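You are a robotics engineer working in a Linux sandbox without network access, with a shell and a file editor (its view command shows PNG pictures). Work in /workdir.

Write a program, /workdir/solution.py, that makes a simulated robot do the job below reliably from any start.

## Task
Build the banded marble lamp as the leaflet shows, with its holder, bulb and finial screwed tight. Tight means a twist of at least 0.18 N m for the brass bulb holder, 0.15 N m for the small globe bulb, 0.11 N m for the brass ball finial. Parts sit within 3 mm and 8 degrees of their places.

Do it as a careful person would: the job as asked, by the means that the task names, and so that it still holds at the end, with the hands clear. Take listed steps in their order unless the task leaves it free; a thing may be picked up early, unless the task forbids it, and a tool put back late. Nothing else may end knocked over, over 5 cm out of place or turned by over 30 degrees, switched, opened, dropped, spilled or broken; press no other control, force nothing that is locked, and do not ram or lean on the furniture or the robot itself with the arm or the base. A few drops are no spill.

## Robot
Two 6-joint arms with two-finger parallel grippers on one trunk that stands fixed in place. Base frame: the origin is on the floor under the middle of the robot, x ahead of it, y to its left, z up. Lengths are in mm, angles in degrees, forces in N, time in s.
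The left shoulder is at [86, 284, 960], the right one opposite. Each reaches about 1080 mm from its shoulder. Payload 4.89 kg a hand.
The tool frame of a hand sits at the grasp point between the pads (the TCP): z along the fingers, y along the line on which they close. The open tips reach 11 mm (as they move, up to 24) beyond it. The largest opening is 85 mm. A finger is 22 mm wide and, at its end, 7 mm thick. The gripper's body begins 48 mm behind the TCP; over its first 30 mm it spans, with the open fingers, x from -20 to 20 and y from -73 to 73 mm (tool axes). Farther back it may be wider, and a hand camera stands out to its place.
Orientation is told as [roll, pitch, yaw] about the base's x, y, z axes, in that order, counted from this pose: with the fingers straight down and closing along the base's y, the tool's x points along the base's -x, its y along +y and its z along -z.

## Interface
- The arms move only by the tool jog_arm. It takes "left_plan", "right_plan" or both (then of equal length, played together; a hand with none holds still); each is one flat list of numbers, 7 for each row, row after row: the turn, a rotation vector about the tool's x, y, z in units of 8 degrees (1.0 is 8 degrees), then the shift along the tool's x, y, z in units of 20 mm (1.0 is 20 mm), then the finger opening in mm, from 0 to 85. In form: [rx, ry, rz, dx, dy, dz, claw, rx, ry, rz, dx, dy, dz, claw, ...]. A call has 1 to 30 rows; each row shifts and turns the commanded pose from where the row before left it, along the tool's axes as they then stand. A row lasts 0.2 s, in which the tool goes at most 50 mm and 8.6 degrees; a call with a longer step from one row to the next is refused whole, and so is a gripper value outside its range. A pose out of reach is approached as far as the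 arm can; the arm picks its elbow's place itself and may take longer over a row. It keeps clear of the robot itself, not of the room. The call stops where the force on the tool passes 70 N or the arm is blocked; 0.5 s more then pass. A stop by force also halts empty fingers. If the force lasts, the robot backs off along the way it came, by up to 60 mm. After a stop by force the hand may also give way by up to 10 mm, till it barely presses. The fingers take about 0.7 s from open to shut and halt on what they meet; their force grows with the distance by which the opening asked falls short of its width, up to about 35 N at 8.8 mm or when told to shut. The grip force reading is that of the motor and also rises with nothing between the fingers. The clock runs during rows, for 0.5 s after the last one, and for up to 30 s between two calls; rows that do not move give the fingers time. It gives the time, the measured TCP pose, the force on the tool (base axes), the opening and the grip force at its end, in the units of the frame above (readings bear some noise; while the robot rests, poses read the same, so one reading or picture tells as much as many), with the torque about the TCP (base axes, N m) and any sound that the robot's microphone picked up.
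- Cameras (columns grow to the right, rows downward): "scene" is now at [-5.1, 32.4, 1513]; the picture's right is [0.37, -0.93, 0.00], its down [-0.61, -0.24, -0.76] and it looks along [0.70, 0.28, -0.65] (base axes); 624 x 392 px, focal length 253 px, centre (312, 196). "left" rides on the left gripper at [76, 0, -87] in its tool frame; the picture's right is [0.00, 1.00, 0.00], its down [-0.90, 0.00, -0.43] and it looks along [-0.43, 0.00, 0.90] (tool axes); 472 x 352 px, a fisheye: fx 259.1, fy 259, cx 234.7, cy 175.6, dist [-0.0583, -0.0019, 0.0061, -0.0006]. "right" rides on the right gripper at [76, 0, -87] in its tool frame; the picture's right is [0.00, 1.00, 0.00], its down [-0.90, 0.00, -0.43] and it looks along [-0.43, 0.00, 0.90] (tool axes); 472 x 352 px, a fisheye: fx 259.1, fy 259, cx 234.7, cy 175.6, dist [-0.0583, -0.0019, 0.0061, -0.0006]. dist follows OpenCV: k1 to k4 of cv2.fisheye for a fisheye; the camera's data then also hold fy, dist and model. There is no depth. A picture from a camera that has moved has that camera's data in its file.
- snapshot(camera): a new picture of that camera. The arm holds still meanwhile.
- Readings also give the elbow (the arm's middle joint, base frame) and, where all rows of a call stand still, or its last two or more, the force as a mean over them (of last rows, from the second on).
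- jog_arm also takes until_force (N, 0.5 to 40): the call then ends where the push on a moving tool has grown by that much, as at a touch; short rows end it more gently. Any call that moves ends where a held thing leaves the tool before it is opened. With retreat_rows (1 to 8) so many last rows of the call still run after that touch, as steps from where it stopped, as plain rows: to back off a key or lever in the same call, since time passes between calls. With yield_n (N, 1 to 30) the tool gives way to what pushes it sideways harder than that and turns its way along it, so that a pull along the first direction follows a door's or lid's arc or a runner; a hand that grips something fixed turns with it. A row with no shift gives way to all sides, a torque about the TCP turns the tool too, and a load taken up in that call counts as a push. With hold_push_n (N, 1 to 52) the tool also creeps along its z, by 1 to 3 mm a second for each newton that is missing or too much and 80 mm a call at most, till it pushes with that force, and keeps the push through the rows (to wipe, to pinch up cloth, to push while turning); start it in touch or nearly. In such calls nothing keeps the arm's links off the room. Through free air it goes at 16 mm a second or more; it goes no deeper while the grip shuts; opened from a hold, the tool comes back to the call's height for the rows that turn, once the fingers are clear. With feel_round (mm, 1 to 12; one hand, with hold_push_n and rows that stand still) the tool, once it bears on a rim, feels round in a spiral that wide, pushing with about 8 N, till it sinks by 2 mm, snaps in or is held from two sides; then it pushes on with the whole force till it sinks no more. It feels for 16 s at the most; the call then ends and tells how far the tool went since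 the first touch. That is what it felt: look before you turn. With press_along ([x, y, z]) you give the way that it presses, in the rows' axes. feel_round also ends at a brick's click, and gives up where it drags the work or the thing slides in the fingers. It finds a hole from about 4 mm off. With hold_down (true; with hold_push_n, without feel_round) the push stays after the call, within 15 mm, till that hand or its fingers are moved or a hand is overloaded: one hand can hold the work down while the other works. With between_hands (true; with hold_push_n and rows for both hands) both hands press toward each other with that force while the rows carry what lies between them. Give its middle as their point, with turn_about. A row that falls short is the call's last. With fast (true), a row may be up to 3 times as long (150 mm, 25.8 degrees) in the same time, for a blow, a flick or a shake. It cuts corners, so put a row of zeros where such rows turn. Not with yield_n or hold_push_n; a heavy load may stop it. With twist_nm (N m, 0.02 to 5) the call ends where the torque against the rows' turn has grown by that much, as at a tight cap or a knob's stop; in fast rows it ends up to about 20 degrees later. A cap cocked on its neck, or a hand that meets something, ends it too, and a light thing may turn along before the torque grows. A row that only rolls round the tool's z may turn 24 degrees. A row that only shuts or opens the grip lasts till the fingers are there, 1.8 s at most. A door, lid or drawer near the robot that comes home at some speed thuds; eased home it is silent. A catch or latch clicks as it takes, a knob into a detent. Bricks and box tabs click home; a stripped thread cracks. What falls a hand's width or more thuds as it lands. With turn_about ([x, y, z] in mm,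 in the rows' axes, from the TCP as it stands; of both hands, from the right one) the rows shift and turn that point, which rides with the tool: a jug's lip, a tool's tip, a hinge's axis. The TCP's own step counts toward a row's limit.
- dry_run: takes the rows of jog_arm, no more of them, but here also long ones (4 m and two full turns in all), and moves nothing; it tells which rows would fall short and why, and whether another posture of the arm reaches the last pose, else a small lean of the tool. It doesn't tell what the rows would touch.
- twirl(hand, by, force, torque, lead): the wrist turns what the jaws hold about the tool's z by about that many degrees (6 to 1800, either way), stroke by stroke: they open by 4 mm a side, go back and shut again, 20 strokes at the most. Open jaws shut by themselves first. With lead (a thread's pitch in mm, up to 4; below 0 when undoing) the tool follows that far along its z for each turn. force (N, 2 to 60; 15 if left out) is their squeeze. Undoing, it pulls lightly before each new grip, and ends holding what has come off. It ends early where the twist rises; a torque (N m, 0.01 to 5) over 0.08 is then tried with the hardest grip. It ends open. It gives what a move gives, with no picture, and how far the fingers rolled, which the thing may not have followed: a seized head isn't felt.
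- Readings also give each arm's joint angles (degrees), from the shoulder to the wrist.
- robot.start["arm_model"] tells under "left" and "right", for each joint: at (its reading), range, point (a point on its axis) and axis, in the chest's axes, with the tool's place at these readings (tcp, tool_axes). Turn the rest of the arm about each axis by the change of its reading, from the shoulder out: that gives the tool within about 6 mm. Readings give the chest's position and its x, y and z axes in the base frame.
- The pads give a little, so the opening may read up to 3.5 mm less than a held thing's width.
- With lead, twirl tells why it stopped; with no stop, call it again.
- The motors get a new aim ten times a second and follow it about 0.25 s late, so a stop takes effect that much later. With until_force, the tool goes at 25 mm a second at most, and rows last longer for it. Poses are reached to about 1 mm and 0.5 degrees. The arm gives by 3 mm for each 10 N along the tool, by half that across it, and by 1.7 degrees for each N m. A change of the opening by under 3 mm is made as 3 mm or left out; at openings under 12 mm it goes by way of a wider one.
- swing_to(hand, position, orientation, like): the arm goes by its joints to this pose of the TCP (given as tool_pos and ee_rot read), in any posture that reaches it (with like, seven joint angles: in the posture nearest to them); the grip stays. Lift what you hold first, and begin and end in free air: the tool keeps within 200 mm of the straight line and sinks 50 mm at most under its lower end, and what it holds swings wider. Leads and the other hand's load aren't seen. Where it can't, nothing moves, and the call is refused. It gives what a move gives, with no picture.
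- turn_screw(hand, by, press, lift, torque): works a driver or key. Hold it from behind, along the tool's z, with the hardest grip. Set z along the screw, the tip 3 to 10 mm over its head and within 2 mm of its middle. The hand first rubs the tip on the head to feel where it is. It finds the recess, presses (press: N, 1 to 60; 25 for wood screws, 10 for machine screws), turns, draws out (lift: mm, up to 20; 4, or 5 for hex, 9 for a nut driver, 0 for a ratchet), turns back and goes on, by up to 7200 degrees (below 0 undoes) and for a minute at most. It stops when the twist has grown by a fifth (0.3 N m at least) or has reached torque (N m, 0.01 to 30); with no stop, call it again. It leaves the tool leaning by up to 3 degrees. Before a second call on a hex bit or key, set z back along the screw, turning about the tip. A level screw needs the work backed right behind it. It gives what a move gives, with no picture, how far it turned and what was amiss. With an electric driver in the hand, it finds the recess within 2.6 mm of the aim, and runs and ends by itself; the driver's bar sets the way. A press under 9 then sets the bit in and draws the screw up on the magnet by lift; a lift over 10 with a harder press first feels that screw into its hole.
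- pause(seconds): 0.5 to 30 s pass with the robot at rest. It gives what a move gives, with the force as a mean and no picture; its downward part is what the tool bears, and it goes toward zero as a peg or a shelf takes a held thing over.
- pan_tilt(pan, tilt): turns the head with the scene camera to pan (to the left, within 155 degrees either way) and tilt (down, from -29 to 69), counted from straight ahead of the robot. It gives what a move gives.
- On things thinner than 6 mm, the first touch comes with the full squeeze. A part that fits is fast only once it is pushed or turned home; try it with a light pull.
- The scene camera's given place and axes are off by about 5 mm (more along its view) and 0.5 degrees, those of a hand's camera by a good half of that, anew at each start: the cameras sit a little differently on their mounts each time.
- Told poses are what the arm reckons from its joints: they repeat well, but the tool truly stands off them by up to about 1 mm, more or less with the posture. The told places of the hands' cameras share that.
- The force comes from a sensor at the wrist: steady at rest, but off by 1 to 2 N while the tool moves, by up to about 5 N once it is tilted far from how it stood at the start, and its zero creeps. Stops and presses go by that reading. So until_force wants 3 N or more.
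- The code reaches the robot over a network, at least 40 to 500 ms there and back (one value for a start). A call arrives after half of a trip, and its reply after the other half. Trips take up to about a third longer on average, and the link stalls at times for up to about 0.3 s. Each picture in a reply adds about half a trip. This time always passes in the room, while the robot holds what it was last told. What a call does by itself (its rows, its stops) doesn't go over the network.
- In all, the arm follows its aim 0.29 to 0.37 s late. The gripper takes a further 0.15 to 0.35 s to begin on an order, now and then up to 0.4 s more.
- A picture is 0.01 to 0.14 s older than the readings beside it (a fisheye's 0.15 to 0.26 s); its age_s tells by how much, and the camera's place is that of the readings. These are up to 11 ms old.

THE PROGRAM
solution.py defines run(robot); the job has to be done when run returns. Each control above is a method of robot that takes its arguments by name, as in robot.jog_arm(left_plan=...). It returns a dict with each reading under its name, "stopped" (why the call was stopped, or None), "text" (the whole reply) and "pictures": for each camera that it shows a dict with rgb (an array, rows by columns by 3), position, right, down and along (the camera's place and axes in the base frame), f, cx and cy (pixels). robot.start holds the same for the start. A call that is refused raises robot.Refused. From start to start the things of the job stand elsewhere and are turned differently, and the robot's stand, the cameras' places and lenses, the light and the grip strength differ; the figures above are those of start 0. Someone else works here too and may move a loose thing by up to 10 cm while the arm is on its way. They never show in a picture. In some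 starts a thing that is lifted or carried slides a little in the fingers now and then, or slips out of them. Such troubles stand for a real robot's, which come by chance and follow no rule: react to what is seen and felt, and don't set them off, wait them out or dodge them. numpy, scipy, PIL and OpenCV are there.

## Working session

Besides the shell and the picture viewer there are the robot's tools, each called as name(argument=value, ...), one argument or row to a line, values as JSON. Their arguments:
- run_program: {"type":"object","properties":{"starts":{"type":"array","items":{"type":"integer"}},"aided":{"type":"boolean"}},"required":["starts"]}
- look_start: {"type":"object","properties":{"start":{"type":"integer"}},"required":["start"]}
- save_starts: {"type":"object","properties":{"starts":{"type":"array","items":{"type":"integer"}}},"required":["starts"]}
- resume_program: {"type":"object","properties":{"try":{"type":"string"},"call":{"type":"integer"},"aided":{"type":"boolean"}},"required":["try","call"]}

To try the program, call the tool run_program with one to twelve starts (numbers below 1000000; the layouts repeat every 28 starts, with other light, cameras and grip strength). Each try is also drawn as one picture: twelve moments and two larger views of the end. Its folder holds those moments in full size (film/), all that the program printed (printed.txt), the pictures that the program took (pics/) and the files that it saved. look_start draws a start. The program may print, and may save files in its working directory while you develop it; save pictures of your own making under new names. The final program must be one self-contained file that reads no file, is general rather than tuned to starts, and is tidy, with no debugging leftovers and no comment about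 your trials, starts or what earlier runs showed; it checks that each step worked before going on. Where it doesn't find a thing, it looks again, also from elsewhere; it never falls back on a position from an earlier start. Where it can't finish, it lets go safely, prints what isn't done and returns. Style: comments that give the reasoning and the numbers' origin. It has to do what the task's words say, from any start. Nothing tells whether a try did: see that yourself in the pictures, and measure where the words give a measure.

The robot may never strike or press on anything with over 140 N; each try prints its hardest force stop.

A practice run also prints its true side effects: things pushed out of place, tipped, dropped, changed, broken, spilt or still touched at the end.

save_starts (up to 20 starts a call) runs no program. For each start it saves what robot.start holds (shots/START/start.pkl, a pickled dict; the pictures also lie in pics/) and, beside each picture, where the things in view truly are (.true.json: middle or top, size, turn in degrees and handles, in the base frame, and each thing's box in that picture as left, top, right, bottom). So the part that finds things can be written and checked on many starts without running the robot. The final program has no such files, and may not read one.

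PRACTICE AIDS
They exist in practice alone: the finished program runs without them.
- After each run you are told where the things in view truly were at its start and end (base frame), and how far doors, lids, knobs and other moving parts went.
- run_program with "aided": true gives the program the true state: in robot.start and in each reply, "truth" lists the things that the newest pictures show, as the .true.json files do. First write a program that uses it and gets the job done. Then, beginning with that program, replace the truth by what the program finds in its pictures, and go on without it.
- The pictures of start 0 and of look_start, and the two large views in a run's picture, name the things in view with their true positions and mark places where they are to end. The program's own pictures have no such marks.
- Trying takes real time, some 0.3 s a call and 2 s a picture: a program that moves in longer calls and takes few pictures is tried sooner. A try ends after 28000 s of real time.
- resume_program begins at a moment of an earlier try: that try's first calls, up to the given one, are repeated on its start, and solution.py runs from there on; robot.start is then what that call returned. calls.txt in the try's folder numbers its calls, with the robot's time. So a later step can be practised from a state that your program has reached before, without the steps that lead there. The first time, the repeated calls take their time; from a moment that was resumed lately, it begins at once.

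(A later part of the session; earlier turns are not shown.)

```bash
cd /workdir; cat src/70_plan.py
```

```text
# ======================================================================================
# Choosing grips, and regrips where one grip cannot both pick a part up and fit it
# ======================================================================================

FIXED = ('leaflet', 'peg board', 'stand')  # these are to stay where they are
LEAN = 90 / 7  # grips are tried in steps of this about the line on which the fingers close
HOVER = 55.0  # height of the last look over a grip: the fingertips then clear all small parts


class Thread:
    """needed is the task's twist. More is asked, but well under what makes the fingers slip or the foot spin."""

    def __init__(self, pitch, needed, asked):
        self.pitch, self.needed, self.asked = pitch, needed, asked


class Step:
    """One picture of the leaflet. Heights are those of the part's underside over the foot's.

    seat: where it ends; meets: where it first touches its partner; rests: where it lies on its
    thread, unscrewed; clears: from where on it can move sideways. leans: the usable grips, best
    first. aside: how far it is held back so that the camera sees the partner past it. taps: where
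    rubbing would drag the partner along, the hole is searched for by taps this far round the aim.
    """

    def __init__(self, kind, seat, meets, leans, yaws, aside=0.0, clears=None, rests=None, thread=None, taps=None):
        self.kind, self.seat, self.meets, self.leans, self.yaws, self.aside = kind, seat, meets, leans, yaws, aside
        self.rests, self.thread, self.taps = seat if rests is None else rests, thread, taps
        # The heights from which the robot looks: when it arrives, and last before the part meets its partner.
        self.halts = [height + 18 for height in (clears, meets) if height]
        self.turns = thread and 360 * (self.rests - seat) / thread.pitch
        self.on_rod = seat < SHOULDER and meets == ROD_TOP
        # A part is home once it is nearer its rest than the last ledge that could hold it up. Far down
        # the square rod nothing can, and a part that seems higher has only slid in the fingers.
        self.home = self.rests + (min(20.0, (SHOULDER - seat) / 3) if self.on_rod else min(5.0, (meets - self.rests) / 2))

    def goals(self, base):
        return [base @ pose(self.seat * UP, turn(UP, yaw)) for yaw in self.yaws]

    def stand_off(self, seated, height):
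        """The tool's pose for a look before fitting, from its pose with the part seated."""
        # Leaning by over 45 degrees, the hand has its camera behind the part, which then hides more of what lies ahead.
        aside = self.aside * (1.8 if angle(seated[:3, 2], -UP) > 45 else 1)
        return shifted(seated, (height - self.seat) * UP - aside * unit(seated[:3, 0] * [1, 1, 0]))


SQUARE, ROUND = range(0, 360, 90), range(0, 360, 30)
# On the rod the hand leans by 39 degrees or more: the rod then passes the palm, and the camera
# looks straight down on the part. For the lowest block it leans more, to keep the camera off the rod.
STEPS = [
    Step('short block', 26, ROD_TOP, (3, 4), SQUARE, 50),
    Step('band', 58, ROD_TOP, (3, 4), SQUARE, 42),
    Step('thin block', 64, ROD_TOP, (3, 4), SQUARE, 42),
    Step('band', 76, ROD_TOP, (3, 4), SQUARE, 42),
    Step('thin block', 82, ROD_TOP, (3, 4), SQUARE, 42),
    Step('band', 94, ROD_TOP, (3, 4, 2), SQUARE, 42),
    Step('tall block', 100, ROD_TOP, (3, 4, 2), SQUARE, 55),
    Step('saddle', 144, ROD_TOP, (0, 1, 2, -1), SQUARE, 50, taps=1.0),
    Step('holder', 150, ROD_TOP, (0,), ROUND, 25, rests=157.5, thread=Thread(1.5, 0.18, 0.27)),
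    # The bulb's twist passes through the holder, so that it draws that up once more.
    Step('bulb', 168, 190, (0,), ROUND, 25, rests=178.5, thread=Thread(3.0, 0.15, 0.33)),
    Step('harp', 150, 168, (0, 1, -1), (0, 180), clears=249),
    Step('shade', 166, 181, (0, 1, -1, 2), range(30, 390, 60), clears=280, taps=2.0),
    Step('finial', 268.5, 280, (0,), ROUND, 25, rests=275, thread=Thread(1.0, 0.11, 0.19), taps=2.0),
]

HARP = STEPS[-3]

# The bulb and the harp do not stand by themselves; the stand holds them upright, at these places on it.
# In its spare cup the bulb waits while the hand changes to a grip from above.
STOWING = {
    'bulb': (Step('bulb', STAND_SEAT, 30, (-3, 4, 3, -4, 5, -2, 2), ROUND), CUP_X),
    'harp': (Step('harp', STAND_SEAT, 30, (3, 4, -3, -4), (0, 180)), SOCKET_X),
}

# Where each part is pinched: the height on its axis, and its width there.
PINCH = {'foot': (125, 12), 'short block': (26, 48), 'band': (3, 43), 'thin block': (6, 40), 'tall block': (33, 52),
         'saddle': (3, 32), 'holder': (30, 30), 'bulb': (GLOBE, 45), 'finial': (KNOB, 27), 'harp': (110, 21), 'shade': (99, 4)}
SLEEVES = np.array([(x, 0, SLEEVE_TOP - 6) for x in (-SLEEVE_X, SLEEVE_X)])


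def pinches(kind, up):
    """Where a part is held for fitting: points, closing directions and widths. All is in the part's frame."""
    centre, width = PINCH[kind][0] * UP, PINCH[kind][1]
    if kind == 'shade':  # by its wall, clear of the spokes
        return [(centre + SHADE_RADIUS * heading(a), heading(a), width) for a in range(0, 360, 20) if a % 120]
    if kind == 'harp':  # off square, so that the camera sees both legs; lying, by its stud
        return [(centre, heading(a), width) for a in (65, 115)] if abs(up[2]) > 0.8 else [((HARP_TOP - 2) * UP, X, 6)]
    if kind in ('holder', 'bulb', 'finial'):
        if abs(up[2]) > 0.8:
            return [(centre, heading(a), width) for a in range(0, 180, 30)]
        return [(20 * UP if kind == 'holder' else centre, unit(cross(up, UP)), width)]
    if kind == 'saddle':  # by its plate, or by a sleeve in such a way that its weight cannot swing it
        return [(centre, Y, width)] + [(sleeve, X, 12) for sleeve in SLEEVES if up[2] > 0.6]
    return [(centre, direction, width) for direction in (X, Y)]


def spare_pinches(kind, up):
    """More places, good only for fetching a part from where it is hard to get at."""
    shape, lying = SHAPES[kind], abs(up[2]) < 0.6
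    if kind == 'saddle' and lying:  # by the faces of its plate
        return [(np.array([0, 10 * np.sign(up[1]), SADDLE_PLATE / 2]), UP, SADDLE_PLATE)]
    if kind == 'saddle' and up[2] > 0:
        return [(sleeve, Y, 12) for sleeve in SLEEVES]
    if kind == 'shade':  # less deep, so that the hand can lean farther
        return [(centre + 9 * UP, direction, width) for centre, direction, width in pinches(kind, up)]
    if lying and kind not in ('foot', 'harp'):  # from end to end
        along = unit(UP - up[2] * up)
        low, high = np.sort(shape.corners @ along)[[0, -1]]
        return [(shape.middle + ((low + high) / 2 - shape.middle @ along) * along, along, high - low)]
    return []


def opening_for(width):
    """7 mm to spare on each side; under 12 mm the fingers would go by way of a wider opening."""
    return min(85.0, max(width + 14, 24))


class Grip:
    def __init__(self, G, lean, width, shut=None):
        self.G, self.width = G, width  # G: the tool's pose in the part's frame
        self.lean = lean  # in steps from the part's axis; None for a grip that serves no fitting
        self.shut = shut or self  # the grip that results, where shutting the fingers tips the part
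        self.opening = opening_for(width) + 12 * bool(shut)


def on_peg(thing):
    return thing.kind == 'band' and abs(thing.T[2, 3] - TABLE - PEG_SEAT) < 3


def grips(thing):
    up = tuple(thing.T[2, :3].round(3))
    found = grips_for(thing.kind, up, on_peg(thing))
    if on_peg(thing):  # the deep grips that a peg allows cannot lay a band on the bench for the other hand
        return found + [Grip(grip.G, None, grip.width) for grip in grips_for(thing.kind, up, False)]
    if thing.kind == 'shade' and up[2] > 0.9:
        return found + [tipping(grip, tilt) for grip in found if grip.lean == 0 for tilt in (20, 30, 40)]
    return found


def tipping(grip, tilt):
    """Leaning across the shade's near wall, the hand reaches 80 mm farther; the light shade follows the pads."""
    pinch = place(grip.G, (fingertip(grip.width) - 10) * UP)
    return Grip(turned(grip.G, turn(unit(cross(UP, pinch)), tilt), pinch), None, grip.width, grip)


@functools.lru_cache(64)
def grips_for(kind, up, raised):
    """Grips from above the bench, each as deep as the part's underside allows."""
    shape, up, found = SHAPES[kind], unit(up), []
    # A plate that leans on something is gripped above its own underside, whatever is beneath it.
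    normal = np.sign(up[2]) * UP if abs(up[2]) > 0.75 else up
    across = np.arange(0, 45, 0.5)
    for spare, (centre, line_of_closing, width) in ([(False, pinch) for pinch in pinches(kind, up)]
                                                    + [(True, pinch) for pinch in spare_pinches(kind, up)]):
        # The pads stay above the bench, and above whatever of the part would be in their way when it stands.
        floors = [(normal, (shape.corners @ normal).min() + 1.5), (UP, 1.5)]
        if raised:  # there is room below
            floors = [(UP, -3.0)] * 2
        elif kind == 'harp' and width < 10:
            floors[1] = UP, HARP_HUB[1] + 1.5
        elif kind == 'saddle' and width == 12:
            floors[1] = UP, SADDLE_PLATE + 2
        tip = fingertip(width)
        pad = np.array([(x, 0, tip - z) for x in (-PAD_HALF, 0, PAD_HALF) for z in (0, 8, 18, PAD_LENGTH)])
        for axis, lean in itertools.product((line_of_closing, -line_of_closing), range(-13, 15)):
            down = unit(axis * (axis @ up) - up) if abs(axis[2]) > 0.5 else -UP
            R = turn(axis, lean * LEAN) @ np.column_stack([cross(axis, down), axis, down])
            if abs(axis @ up) > 0.6 or R[:, 2] @ up > -0.42:
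                continue
            G = pose(centre - (tip - 10) * R[:, 2], R)
            for direction, floor in floors[:2 if R[2, 2] < -0.42 else 1]:
                G = shifted(G, max(0, floor - (place(G, pad) @ direction).min()) * direction)
            widest = width
            if kind in ('short block', 'tall block') and not spare:  # tapered: the widest place under the pad counts
                inside = shape.distance((place(G, pad)[:, None] + across[:, None] * axis).reshape(-1, 3)) < 0
                widest = 2 * across[inside.reshape(len(pad), -1).any(0)].max(initial=0)
            found.append(Grip(G, None if spare else lean, widest))
    return found


def hover_over(T):
    """Above a gripping pose, along the pads."""
    return shifted(T, HOVER * unit(UP - T[2, 1] * T[:3, 1]))


def but(things, *left_out):
    return [thing for thing in things if thing not in left_out]


def can_grip(side, thing, grip, others, margin=2.5):
    """Whether the open hand gets to a part and away again, there where the part lies."""
    T = thing.T @ grip.G
    if joints(side, hover_over(T)) is None or not free(side, T, grip.opening, others + [thing], 0.5):
        return False
    if grip.shut is not grip and load_gap(Thing(thing.kind, T @ inverse(grip.shut.G)), others) < margin:
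        return False
    # What a part rests on is as well known as the part itself, and needs no margin.
    near = [other for other in others
            if overlap(thing, other) < (-12 if (thing.kind, other.kind) == ('band', 'peg board') else -2)]
    return all(free(side, pose_, grip.opening, near, margin) for pose_ in [T] + between(T, hover_over(T), 28))


def in_line(thing, other, within):
    return np.linalg.norm((thing.T - other.T)[:2, 3]) < within


def lifts_off(thing, others):
    """Whether nothing lies on the part. What it is threaded onto does not count."""
    others = [other for other in others
              if other.kind not in FIXED and not (in_line(thing, other, 5) and other.T[2, 3] < thing.T[2, 3])]
    return all(overlap(Thing(thing.kind, shifted(thing.T, lift * UP)), other) < 2.5 for other in others for lift in (6, 12, 20))


class Planner:
    """Plans for one part among the other things. A plan is a list of (side, grip, where it is put)."""

    def __init__(self, others, bench, step=None, base=None, away=(), shunned=(), later=None, reserve=0):
        self.others, self.bench, self.step, self.base = others, bench, step, base
        self.later = others if later is None else later  # the other things by the time that the part is fitted
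        self.shunned = shunned  # poses of the tool at which something went wrong
        self.reserve = reserve  # degrees that every joint keeps in hand, beyond the usual slack
        # Points, and how far from them things had better be put down.
        self.away = list(away) + [(T[:3, 3], 60) for T in shunned]
        self.fittings, self.last_spots = {}, None

    def qualms(self, T):
        """A cost for trying again what has gone wrong at this pose or just over it."""
        return 4 * sum(np.allclose(T[:3, 3], S[:3, 3], atol=HOVER + 10) and askew(T, S) < 10 for S in self.shunned)

    def picks(self, thing, leans=None):
        """Reachable grips with their cost, cheapest first; clearance is checked when they are drawn."""
        options = []
        for grip in grips(thing):
            for side in SIDES if leans is None or grip.lean in leans else ():
                T = thing.T @ grip.G
                q = joints(side, T)
                if q is not None and joints(side, hover_over(T), -self.reserve / 3) is not None:
                    # With the camera under the hand, or the hand very flat, there is little to see by.
                    awkward = int(T[2, 0] < -0.1) + int(T[2, 2] > -0.6)
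                    makeshift = 1.5 * (grip.lean is None) + askew(grip.G, grip.shut.G) / 10
                    shallow = 2 * (thing.kind == 'saddle' and grip.width > 12)  # the pads get only 4 mm of its plate
                    options.append((strain(q) + awkward + makeshift + shallow + self.qualms(T), side, grip))
        return sorted(options, key=lambda option: option[0])

    def fitting(self, side, grip):
        """The best of the part's equivalent goals for this grip, with its cost."""
        key = side, grip.G.round(1).tobytes()
        if key not in self.fittings:
            step, options = self.step, []
            for goal in step.goals(self.base):
                T = goal @ grip.G
                poses = [T, backed(T), shifted(T, (step.halts[0] - step.seat) * UP), step.stand_off(T, step.halts[0])]
                angles = [joints(side, pose_, -self.reserve) for pose_ in poses]
                if all(q is not None for q in angles):
                    # Twirling needs room for the roll to go either way.
                    roll = abs(angles[0][5]) / 60 if step.yaws is ROUND else 0
                    options.append((max(map(strain, angles)) + roll + self.qualms(poses[-1]), goal, poses))
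            self.fittings[key] = next(((cost, goal) for cost, goal, poses in sorted(options, key=lambda o: o[0])
                                       if all(free(side, T, grip.opening, self.later, 0.5) for T in poses)), None)
        return self.fittings[key]

    def direct(self, thing):
        best = np.inf, None
        for cost, side, grip in self.picks(thing, self.step.leans):
            cost += 0.7 * self.step.leans.index(grip.lean)
            if cost < best[0] and can_grip(side, thing, grip, self.later) and self.fitting(side, grip):
                more, goal = self.fitting(side, grip)
                best = min(best, (cost + more, [(side, grip, goal)]), key=lambda option: option[0])
        return best[1]

    def spots(self, thing):
        """Open places on the bench, those within easy reach of both arms first."""
        room = room_map(self.bench, self.others + self.later)
        cells = np.argwhere(room[::4, ::4] > min(thing.shape.radius, SHADE_RADIUS) + 18) * 4
        places = np.column_stack([GRID_LOW + CELL * cells, np.zeros(len(cells))])
        reach = np.sort([np.linalg.norm((places - shoulder(side))[:, :2], axis=1) for side in SIDES], axis=0)
        worth = np.minimum(room[tuple(cells.T)], 120) - np.maximum(reach[0] - 800, 0) - 0.25 * np.maximum(reach[1] - 840, 0)
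        for point, distance in self.away:
            worth -= 3 * np.maximum(distance - np.linalg.norm((places - point)[:, :2], axis=1), 0)
        found = []
        while len(found) < 16 and worth.max(initial=-np.inf) > -300:
            found.append(places[worth.argmax()])
            worth[np.linalg.norm(places - found[-1], axis=1) < 70] = -np.inf
        return found

    def usable_picks(self, thing):
        usable = [(cost, side, grip) for cost, side, grip in self.picks(thing) if can_grip(side, thing, grip, self.others)]
        return [(cost, side, grip) for cost, side, grip in usable if grip.shut is grip] or usable  # tipping comes last

    def placings(self, kind, picks, ups, spots):
        """For each spot, a way to put the part there by one of the picks, with one of the given sides up."""
        for up in ups:
            rest, options = Rest(kind, up, 360).T, []
            for cost, side, grip in picks:
                tool = rest @ grip.shut.G
                if abs(tool[2, 1]) < 0.3 and tool[2, 2] < -0.42 and bench_gap(tool, grip.opening) > 0.5:
                    options.append((cost + 2 * (1 + tool[2, 2]) + (tool[2, 0] < -0.1), side, grip))
            options.sort(key=lambda option: option[0])
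            options = [option for side in SIDES for option in [option for option in options if option[1] == side][:4]]
            options.sort(key=lambda option: option[0])
            for spot in spots:
                for off, (_, side, grip) in itertools.product((0, 45, -45, 90, -90, 135, -135, 180), options):
                    yaw = bearing(spot - shoulder(side)) + off + 20 - bearing(cross(UP, (rest @ grip.shut.G)[:3, 1]))
                    there = Thing(kind, shifted(turned(rest, turn(UP, yaw), np.zeros(3)), spot))
                    T = there.T @ grip.shut.G
                    if (joints(side, backed(T)) is not None and not self.qualms(T)
                            and can_grip(side, there, grip.shut, self.others, 8)):
                        yield side, grip, there
                        break

    def pushes(self, thing):
        """Ways to push a part to where it can be gripped: the side, and the shut hand's first and last pose."""
        edge, ends = room_map(self.bench, []), []
        squeeze = min(load_gap(thing, self.others), 0) - 1.5  # it may touch, or seem to cut into, what it lies against
        for way in map(heading, range(0, 360, 15)):
            for far in range(15, 125, 15):
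                there = Thing(thing.kind, shifted(thing.T, far * way))
                gap, from_edge = load_gap(there, self.others), edge[cell_on_grid(there.middle)]
                if gap < squeeze or from_edge < min(thing.shape.radius + 10, edge[cell_on_grid(thing.middle)] + far / 3):
                    break
                if far > 15 and gap > 10 and any(can_grip(side, there, grip, self.others, 6)
                                                 for _, side, grip in self.picks(there)):
                    ends.append((far, way))
                    break
        lowest = max(thing.clearance, 0) + 2.5
        hands = [turn(heading(toward), lean) @ hand_down(yaw)
                 for lean in (0, 25, 50) for toward in range(0, 360 if lean else 1, 45) for yaw in range(0, 360, 45)]
        # A push beside the middle turns the part, but may be all that there is room for.
        for aside, (far, way) in itertools.product((0, 8, -8), sorted(ends, key=lambda end: end[0])):
            for R, side in itertools.product(hands, SIDES):
                T = pose(thing.middle + aside * cross(UP, way) - fingertip(0) * R[:, 2], R)
                T = shifted(T, (lowest - bench_gap(T, 0)) * UP)
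                behind = between(T, shifted(T, -110 * way), 5) if joints(side, T) is not None else ()
                for first in itertools.islice((T for T in behind if hand_gap(T, 0, [thing]) > 5), 1):
                    last = shifted(first, (far + 6) * way)
                    if (not self.qualms(first)
                            and all(free(side, T, 0, self.others, 2) for T in [first] + between(first, last, 25))
                            and all(free(side, backed(T), 0, self.others, 6) for T in (first, last))):
                        yield side, first, last

    def plan(self, thing, regrips):
        if not regrips:
            return self.direct(thing)
        picks = self.usable_picks(thing)
        if picks and self.last_spots is None:
            # The last regrip is worth trying only where the upright part can then be had for fitting.
            self.last_spots = list(itertools.islice((spot for spot in self.spots(thing) if thing.kind in STOWING
                                                     or self.direct(Thing(thing.kind, pose(spot + TABLE * UP)))), 6))
        if picks and self.last_spots:
            ups, spots = (ways_up(thing), self.spots(thing)[:6]) if regrips > 1 else (ways_up(thing)[:1], self.last_spots)
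            for side, grip, there in self.placings(thing.kind, picks, ups, spots):
                rest = self.plan(there, regrips - 1)
                if rest:
                    return [(side, grip, there.T)] + rest
        return None


def ways_up(thing):
    """The sides of a part that can be up when it is put down: upright first, then on the way to that."""
    upright = [] if thing.kind in STOWING else [UP]
    if thing.kind not in ON_ITS_SIDE:
        return upright
    sides = {'saddle': (0, 180), 'harp': (90, 270)}.get(thing.kind, SQUARE)
    yaws = [bearing(thing.T[2, :3])] if thing.kind in ROUND_PARTS else sides
    return upright + [tipped(ON_ITS_SIDE[thing.kind], heading(yaw)) for yaw in yaws]


def room_map(bench, things):
    """For each cell, the distance to the nearest thing or to the bench's edge."""
    bare = bench.copy()
    for thing in things:
        cv2.fillConvexPoly(bare, footprint(thing), 0)
    return CELL * cv2.distanceTransform(bare, cv2.DIST_L2, 5)
```

```bash
cd /workdir; cat src/90_job.py
```

```text
# ======================================================================================
# Building the lamp
# ======================================================================================

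SCREWED = ('holder', 'bulb', 'finial')
PATIENCE, MOST_MOVES = 8, 40  # setbacks and moves spent on one step before the robot gives up


def upright(thing):
    return thing.T[2, 2] > 0.9


def reaches(side, point, reserve=0):
    """Whether the hand gets to a point while pointing straight down."""
    return joints(side, pose(point, hand_down()), -reserve) is not None


def hosts(side, step, base, others, reserve):
    """Whether this arm can fit the step's part to a foot at base."""
    planner = Planner(others, None, step, base, reserve=reserve)
    return any(planner.fitting(side, grip) for grip in grips(Thing(step.kind, base)) if grip.lean in step.leans[:2])


def foreseen(step, site, others):
    """The things as they will be at a later step, when the parts before it have left the bench for the lamp."""
    before = STEPS[:STEPS.index(step)]
    staying = [thing for thing in others if thing.kind != 'foot' and all(thing.kind != done.kind for done in before)]
    return staying + [site] + [Thing(done.kind, goal) for done in before
                               for goal in done.goals(site.T)[:2 if done.kind == 'saddle' else 1]]


def gap_to(site, thing):
    if np.linalg.norm(thing.middle - site.middle) > thing.shape.radius + 170:
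        return np.inf
    return site.shape.distance(place(inverse(site.T) @ thing.T, thing.shape.skin)).min()


def in_the_way(site, others, gap=16.0):
    return [thing for thing in others if thing.kind not in FIXED + ('harp',) and gap_to(site, thing) < gap]


def sites(bench, foot, others):
    """Poses for the foot, those first that leave room around it and take the fewest extra moves."""
    fixed = [thing for thing in others if thing.kind in FIXED]
    room = room_map(bench, fixed)
    fetchers = {thing: {side for side in SIDES if reaches(side, thing.middle + HOVER * UP)} or set(SIDES) for thing in others}
    options = []
    for T in [foot.T] + [pose((x, y, TABLE)) for x in range(670, 860, 12) for y in range(-300, 350, 12)]:
        site, space = Thing('foot', T), room[cell_on_grid(T[:3, 3])]
        if space < 64 or any(gap_to(site, thing) < 8 for thing in fixed):
            continue
        # What lies on its side has to be picked up and stood upright in any case.
        moves = sum(0.1 if thing.kind in SCREWED else 1 for thing in in_the_way(site, others)) + (T is not foot.T)
        # The foot never ends exactly where it is put: 12 degrees of the elbow leave 18 mm of reach for that.
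        for reserve, risk in ((12, 0), (4, 1)):
            # An upright hand is 365 mm up for the finial, and for the parts up to the bulb never above 280 mm.
            high, low = ({side for side in SIDES if reaches(side, T[:3, 3] + height * UP, reserve)} for height in (365, 280))
            fitters = {step.kind: high if step.kind in ('harp', 'shade', 'finial') else low for step in STEPS}
            handed_over = sum(thing.kind in fitters and not fetchers[thing] & fitters[thing.kind] for thing in others)
            if high:
                cost = moves + risk + handed_over - 0.5 * (len(high) + len(low)) - min(space, 130) / 25
                options.append((cost, site, fitters, reserve))
    for _, site, fitters, reserve in sorted(options, key=lambda option: option[0]):
        staying = but(others, *in_the_way(site, others)) + [site]
        # The harp stands nowhere but in its stand, so one grip has to take it from there to the lamp.
        planner = Planner(foreseen(HARP, site, but(staying, *of_kind(staying, 'harp'))), None, HARP, site.T, reserve=reserve)
        if (all(planner.direct(harp) for harp in of_kind(others, 'harp') if upright(harp))
                and all(hosts(side, step, site.T, staying, reserve / 2) for step in STEPS for side in fitters[step.kind])):
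            yield site


class Fitter(Workshop):
    def __init__(self, robot):
        super().__init__(robot)
        self.site = None  # the foot, as it is to stand or stands

    def partner(self, step):
        """What this step's part goes onto, and the frame from which its heights count."""
        if step in STEPS:
            return self.lamp, self.base()
        stand = self.loose('stand')
        if not stand:
            raise Trouble('the stand is not to be seen')
        return stand, stand[0].T @ pose(STOWING[step.kind][1] * X)

    def planner(self, part, step=None, without=(), away=()):
        others, away = but(self.things, part, *without), list(away)
        if self.site is not None:
            away.append((self.site.middle, 190))  # the shade's radius and the hand's
        if step in STEPS[len(self.lamp):]:
            return Planner(others, self.bench, step, self.site.T, away, self.shunned, foreseen(step, self.site, others))
        return Planner(others, self.bench, step, step and self.partner(step)[1], away, self.shunned)

    # ---- single moves, each of which checks that it worked

    def pick(self, arm, part, grip):
        arm.opening = grip.opening
        self.go(arm, hover_over(part.T @ grip.G))
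        view = arm.look()
        self.confirm([part], [view])
        for thing in self.vanished(view, [part]):
            raise Trouble(f'the {thing.kind} has been moved', thing)
        T = part.T @ grip.G
        self.shunned.append(T)  # till the part is up
        if arm.feel(between(T, hover_over(T), 20)[0]) > 3 or arm.feel(T) > 1.5:
            raise Trouble(f'the fingers met something at the {part.kind}', part)
        off = (inverse(T) @ arm.tool)[:3, 3] * [1, 0, 1]  # closing centres the part between the pads
        if part.kind in SCREWED and self.lamp and in_line(part, self.lamp[0], 5):  # left from an earlier attempt
            self.unscrew(arm, STEPS[len(self.lamp) - 1])
        arm.fingers(0)
        if arm.empty or not grip.width - 4.5 < arm.width < grip.width + 3.5:
            raise Trouble(f'the fingers shut to {arm.width} mm on the {part.kind}', part)
        arm.held, arm.in_hand, arm.source = part, inverse(grip.shut.G @ pose(off)), part.T
        # The foot weighs 9 N and no other part over 3 N: a harder pull would lift what the part is caught on.
        if arm.feel(shifted(arm.tool, 22 * UP), force=25 if part.kind == 'foot' else 9) > 3:
            arm.feel(T)
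            self.release(arm)
            raise Trouble(f'the {part.kind} is caught', part)
        self.shunned.pop()
        arm.follow([shifted(arm.tool, (HOVER - 22) * UP)], step=15)

    def release(self, arm):
        arm.held = None
        arm.fingers(opening_for(arm.width))

    def put(self, arm, T):
        """Set the held part down on the bench."""
        part, as_picked = arm.held, T @ inverse(arm.in_hand)

        def early():
            # One picture tells little of depth, so the fingertips and the grip as it was taken have to agree with it.
            return min((part.T - T)[2, 3], (arm.tool - as_picked)[2, 3], bench_gap(arm.tool, arm.width) + 2) > 6

        self.go(arm, hover_over(as_picked))
        self.see_held(arm, arm.look())
        tool = T @ inverse(arm.in_hand)
        if arm.feel(shifted(tool, 10 * UP), step=15) < 3:
            arm.feel(shifted(tool, -15 * UP), step=4)
        # An early touch means that the part has slid down in the fingers, or that something is under it.
        if early() and self.see_held(arm, arm.look()) > FIRM and early():
            self.shunned.append(tool)
            raise Trouble(f'the {part.kind} did not meet the bench where it should')
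        self.release(arm)
        part.T, part.level, part.fallen = T, True, False
        arm.follow([hover_over(arm.tool)], step=15, rest=2)
        self.confirm([part], [arm.look()])

    def push(self, arm, part, first, last):
        """Slide a part along the bench with the shut fingers. Where it ends has to be seen."""
        arm.opening = 0
        self.go(arm, backed(first))
        self.confirm([part], [arm.look()])
        self.shunned.append(first)
        if arm.feel(first) < 3:
            arm.feel(last, force=8)
        arm.feel(backed(shifted(arm.tool, 4 * unit((first - last)[:3, 3]))), force=12)
        raise Trouble(f'the {part.kind} had to be pushed into the open', part)

    def mate(self, arm, step, goal):
        """Lower the held part onto its partner till it is home; returns the pose of its seat."""
        part, on_base = arm.held, inverse(self.partner(step)[1]) @ goal

        def tool_at(height):
            T = shifted(self.partner(step)[1] @ on_base, (height - step.seat) * UP)
            tool = T @ inverse(arm.in_hand)
            # Twirling turns about the tool's z, so that has to be plumb.
            return turned(tool, align(tool[:3, 2], -UP), T[:3, 3]) if step.thread else tool

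        def height():
            return part.T[2, 3] - TABLE

        def sink():
            arm.feel(shifted(arm.tool, (step.rests - 7 - height()) * UP))
            if step.on_rod and step.home < height() < SHOULDER - 10:  # it only rubs
                arm.feel(shifted(arm.tool, (step.rests - 7 - height()) * UP))
            elif not step.on_rod and step.home < height() < step.home + 6:  # it may have slid in the fingers
                self.see_held(arm, arm.look())
            return height() < step.home

        def tap_round():
            for way in circle(5)[[0, 2, 4, 1, 3]]:
                arm.follow([shifted(arm.tool, 4 * UP), shifted(tool_at(height() + 4), step.taps * way)], step=15)
                if sink():
                    return

        search = tap_round if step.taps else arm.feel_round
        for _ in range(3):
            self.go(arm, step.stand_off(tool_at(step.seat), step.halts[0]))
            for halt in step.halts:
                if halt < step.halts[0] and arm.feel(tool_at(halt), step=15) > 3:
                    raise Trouble(f'the {part.kind} met something on its way down')
                # Part and partner in one picture: what is left of the camera's errors shifts both alike.
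                view = arm.look()
                if self.see_held(arm, view) < FIRM:
                    raise Trouble(f'the {part.kind} has shifted in the fingers')
                self.confirm(self.partner(step)[0], [view])
                arm.follow([tool_at(halt)], step=15)
            if step.thread and angle(arm.in_hand[:3, 2], -UP) > 4:
                raise Trouble(f'the {part.kind} sits askew in the fingers')
            for over in (8, 4):  # each short move ends nearer its aim than a long one does
                arm.follow([tool_at(step.meets + over)], step=15)
            stuck_at = np.inf
            while not sink():
                if height() > stuck_at - 2:
                    break
                stuck_at = height()
                search()
            else:
                if height() < step.rests - 5:
                    raise Trouble(f'the {part.kind} met nothing', *self.partner(step)[0][:1])
                if part.kind != 'harp' or self.see_held(arm, arm.look()) > FIRM and not astray(step, part, self.partner(step)[1]):
                    return self.partner(step)[1] @ on_base
            arm.feel(shifted(arm.tool, (step.halts[0] - height()) * UP), force=12)
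        raise Trouble(f'the {part.kind} does not go on')

    def screw(self, arm, step):
        """Twirl the part till it is tight. The turns that this takes show whether it ran down its thread."""
        part, thread, rolled, torque = arm.held, step.thread, 0, step.thread.asked
        slid = arm.in_hand[2, 3] - (PINCH[part.kind][0] + fingertip(arm.width) - 10)
        if slid > 4:  # it would screw itself out of the fingers, so they take it lower down
            self.release(arm)
            arm.feel(shifted(arm.tool, -slid * UP))
        arm.held = None
        for _ in range(8):
            more, stopped = arm.twirl(np.clip(step.turns + 540 - rolled, 90, 1800), torque, thread.pitch)
            rolled += more
            if arm.empty:
                raise Trouble(f'the {part.kind} has got out of the fingers', part)
            if stopped and 'torque asked for' in stopped:
                if rolled > 0.6 * step.turns:
                    return
                break
            if stopped:  # the fingers slip before the twist is reached: a smaller margin has to do
                torque = max(0.85 * torque, 1.3 * thread.needed)
            elif rolled > step.turns + 700:
                break
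        self.unscrew(arm, step)
        arm.fingers(0)
        arm.held = part
        raise Trouble(f'the {part.kind} does not run on its thread', part)

    def unscrew(self, arm, step):
        """Undo the part between the open fingers; twirl ends holding it once it has come off."""
        rolled = 0
        while rolled < step.turns + 720 and arm.width > PINCH[step.kind][1] + 3:
            rolled += max(arm.twirl(-900, 1.5 * step.thread.asked, step.thread.pitch)[0], 300)

    def attach(self, arm, step, goal):
        part = arm.held
        self.shunned.append(step.stand_off(goal @ inverse(arm.in_hand), step.halts[0]))  # till the part is home
        seat = self.mate(arm, step, goal)
        self.shunned.pop()
        if step.thread:
            self.screw(arm, step)
            seat = self.base() @ pose(step.seat * UP)
        else:
            self.release(arm)
        part.T, part.level = seat, True
        if step in STEPS:
            self.lamp.append(part)
            self.shunned.clear()  # the next part starts with every pose open to it
        arm.follow([backed(arm.tool)], step=15, rest=2)
        view = arm.look()
        self.confirm(self.lamp if step in STEPS else self.partner(step)[0] + [part], [view])
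        # Between the saddle's seat and the rod's shoulder there is too little to go by feel alone.
        if step.kind == 'saddle' or step is HARP and (support([part], [view], self.things) or 0) < FIRM:
            self.things.remove(part)
            self.lost.append(self.lamp.pop())
            self.adopt(step, self.find_on_lamp(step, [view]), FAINT)
        if step is STEPS[-1]:
            self.plumb(arm)

    def plumb(self, arm):
        """The harp rocks in its sleeves, by 3 mm at the top. Shutting across it on the finial stands it straight."""
        foot, harp, finial = self.lamp[0], of_kind(self.lamp, 'harp')[0], self.lamp[-1]
        for _ in range(3):
            over_foot = place(foot.T, (STEPS[-1].seat + KNOB + fingertip(PINCH['finial'][1]) - 10) * UP)
            poses = [pose(over_foot, hand_down(bearing(harp.T[:3, 0]) + yaw)) for yaw in (0, 180)]
            T = min(poses, key=lambda T: askew(T, arm.tool) + 180 * (joints(arm.side, backed(T)) is None))
            self.go(arm, backed(T))
            if arm.feel(between(T, backed(T), 10)[0]) < 3 and arm.feel(T) < 3:
                arm.fingers(0)
                self.release(arm)
            arm.follow([backed(T)], step=15, rest=2)
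            self.confirm(self.lamp, [arm.look()])
            if in_line(finial, foot, 1.5):
                return

    # ---- setting up

    def set_up_foot(self):
        """Make the next move toward standing the foot where both arms can work on it."""
        if not self.loose('foot'):
            raise Trouble('the foot is not to be seen')
        foot = self.loose('foot')[0]
        others = but(self.things, foot)
        for site in itertools.islice(sites(self.bench, foot, others), 30):
            self.site = site
            for thing in others:
                thing.ready = False
            if self.prepare() or any(self.shift_aside(thing) for thing in in_the_way(site, others)):
                return
            if not in_the_way(site, others, 8) and (site.T is foot.T or self.move_foot(foot, site, others)):
                self.lamp, self.site = [foot], foot
                return
        raise Trouble('there is no place to build the lamp')

    def move_foot(self, foot, site, others):
        """Carry the foot by its rod, under which its weight hangs plumb."""
        ways = []
        for cost, side, grip in self.planner(foot).picks(foot, range(-2, 5)):
            for yaw in SQUARE if can_grip(side, foot, grip, others) else ():
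                there = Thing('foot', site.T @ pose(R=turn(UP, yaw)))
                if can_grip(side, there, grip, others):
                    ways.append((cost + strain(joints(side, there.T @ grip.G)) + abs(grip.lean - 1) / 4
                                 + angle(there.T[:3, 0], foot.T[:3, 0]) / 180, side, grip, there.T))
        if ways:
            _, side, grip, T = min(ways, key=lambda way: way[0])
            self.pick(self.arms[side], foot, grip)
            self.put(self.arms[side], T)
        return bool(ways)

    # ---- fitting the parts

    def begin(self, step, part, regrips):
        """Carry out the first move of a plan with so many regrips, if there is such a plan."""
        plan = lifts_off(part, but(self.things, part)) and self.planner(part, step).plan(part, regrips)
        if plan:
            side, grip, T = plan[0]
            self.pick(self.arms[side], part, grip)
            if regrips:
                self.put(self.arms[side], T)
            else:
                self.attach(self.arms[side], step, T)
        return bool(plan)

    def prepare(self):
        """Regrip early what will need it: a leaning or far-reaching arm needs room that the lamp will take."""
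        for step in STEPS[len(self.lamp):]:
            for part in self.loose(step.kind):
                stow = part.kind in STOWING and not upright(part)
                part.ready = part.ready or not stow and bool(self.planner(part, step).direct(part))
                if not part.ready:
                    self.inspect(part)
                    if any(self.begin(STOWING[part.kind][0], part, regrips - 1) if stow else self.begin(step, part, regrips)
                           for regrips in (1, 2)):
                        return True
        return False

    def advance(self, step):
        """Make the next move toward fitting this step's part."""
        parts = self.loose(step.kind)
        if not parts:
            raise Trouble(f'no {step.kind} is to be seen')
        for part in parts:
            self.inspect(part)
        if step.kind in STOWING and not upright(parts[0]):
            step = STOWING[step.kind][0]
        if not any(self.begin(step, part, regrips) for regrips in range(3) for part in parts):
            self.make_room(step, max(parts, key=lambda part: load_gap(part, but(self.things, part))))

    def make_room(self, step, part):
        """Move a loose neighbour that keeps the hand from a part, or else get the part itself into the open."""
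        def is_key(other):
            planner = self.planner(part, step, [other])
            return lifts_off(part, planner.others) and (planner.plan(part, 0) or planner.plan(part, 1))

        near = [other for other in but(self.loose(), part) if other.kind not in FIXED + ('harp',)
                and np.linalg.norm(other.middle - part.middle) < 130 + other.shape.radius]
        near.sort(key=lambda other: -overlap(part, other))
        for thing in itertools.chain(filter(is_key, near), [part], (other for other in near if overlap(part, other) > -30)):
            if self.shift_aside(thing, [(part.middle, 170)]):
                return
        stowed = on_peg(part) or part.kind in STOWING and upright(part)  # a push would take the board along
        for side, first, last in () if stowed else self.planner(part).pushes(part):
            self.push(self.arms[side], part, first, last)
        raise Trouble(f'no grip on the {step.kind} is free', part)

    def shift_aside(self, thing, away=()):
        """Put a thing elsewhere, upright if that can be had in one move."""
        if not lifts_off(thing, but(self.things, thing)):
            return False
        self.inspect(thing)
        if thing.kind == 'bulb' and not upright(thing) and self.begin(STOWING['bulb'][0], thing, 0):
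            return True
        planner = self.planner(thing, away=[(thing.middle, 100), *away])
        picks = planner.usable_picks(thing)
        for side, grip, there in planner.placings(thing.kind, picks, ways_up(thing), planner.spots(thing)):
            self.pick(self.arms[side], thing, grip)
            self.put(self.arms[side], there.T)
            return True
        return False

    # ---- when something goes wrong

    def rise(self, arm):
        """Straight up, the way it came down, till the hand and its load are clear of everything."""
        others = but(self.things, arm.held)
        for lift in range(0, 200, 15):
            T = shifted(arm.tool, lift * UP)
            if joints(arm.side, shifted(T, 15 * UP), SLACK) is None:
                break
            load = 30 if arm.held is None else load_gap(Thing(arm.held.kind, T @ arm.in_hand), others)
            if bench_gap(T, arm.width) > 45 and min(load, hand_gap(T, arm.width, others)) > 8:
                break
        if lift:
            arm.feel(T, force=25)

    def set_down(self, arm):
        """Leave what the hand holds where it can be picked up again."""
        part, grip = arm.held, Grip(inverse(arm.in_hand), 0, arm.width)
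        planner, picks = self.planner(part), [(0, arm.side, grip)]
        for _, _, there in planner.placings(part.kind, picks, ways_up(Thing(part.kind, arm.source)), planner.spots(part)):
            return self.put(arm, there.T)
        if part.kind in STOWING and not any(stand.doubted for stand in self.loose('stand')):
            step = STOWING[part.kind][0]
            fitting = self.planner(part, step).fitting(arm.side, grip)
            if fitting:
                return self.attach(arm, step, fitting[1])
        # Else it goes down just as it hangs, till it or the fingertips touch.
        sunk = max(0, 1 + part.clearance - bench_gap(arm.tool, grip.opening))
        picks = [(0, arm.side, Grip(inverse(part.T) @ shifted(arm.tool, sunk * UP), 0, arm.width))]
        for _, _, there in planner.placings(part.kind, picks, [part.T[2, :3]], planner.spots(part)):
            return self.put(arm, there.T)
        raise Trouble(f'there is no place for the {part.kind}')

    def clear_hands(self):
        for arm in self.arms.values():
            if arm.held is not None and arm.empty:
                self.things.remove(arm.held)
                self.lost.append(arm.held)
                arm.held.fallen, arm.held = True, None
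            if arm.held is None and arm.opening == 0:
                self.release(arm)
            self.rise(arm)
            if arm.held is not None:
                self.set_down(arm)

    def next_move(self):
        if not self.lamp:
            self.set_up_foot()
        elif not self.prepare():
            self.advance(STEPS[len(self.lamp) - 1])

    def build(self):
        moves, setbacks, unsure = collections.Counter(), collections.Counter(), True
        while len(self.lamp) <= len(STEPS) and moves[len(self.lamp)] < MOST_MOVES and setbacks[len(self.lamp)] < PATIENCE:
            moves[len(self.lamp)] += 1
            try:
                if unsure:
                    self.clear_hands()
                    self.survey()
                    unsure = False
                else:
                    self.next_move()
            except Trouble as trouble:
                print(f'{trouble}; looking again')
                setbacks[len(self.lamp)] += 1
                unsure = True
        self.finish()

    def retire(self, arm):
        if arm.held is not None:  # no better place was found: it is lowered onto whatever is under it
            arm.feel(shifted(arm.tool, (TABLE - arm.tool[2, 3]) * UP))
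            self.release(arm)
            self.rise(arm)
        self.park(arm)

    def finish(self):
        for action in [self.clear_hands] + [functools.partial(self.retire, arm) for arm in self.arms.values()]:
            try:
                action()
            except Trouble as trouble:
                print(trouble)
        undone = [step.kind for step in STEPS[max(len(self.lamp) - 1, 0):]]
        print('not fitted: ' + ', '.join(undone) if undone else 'the lamp is built, and holder, bulb and finial are tight')


def run(robot):
    Fitter(robot).build()
```

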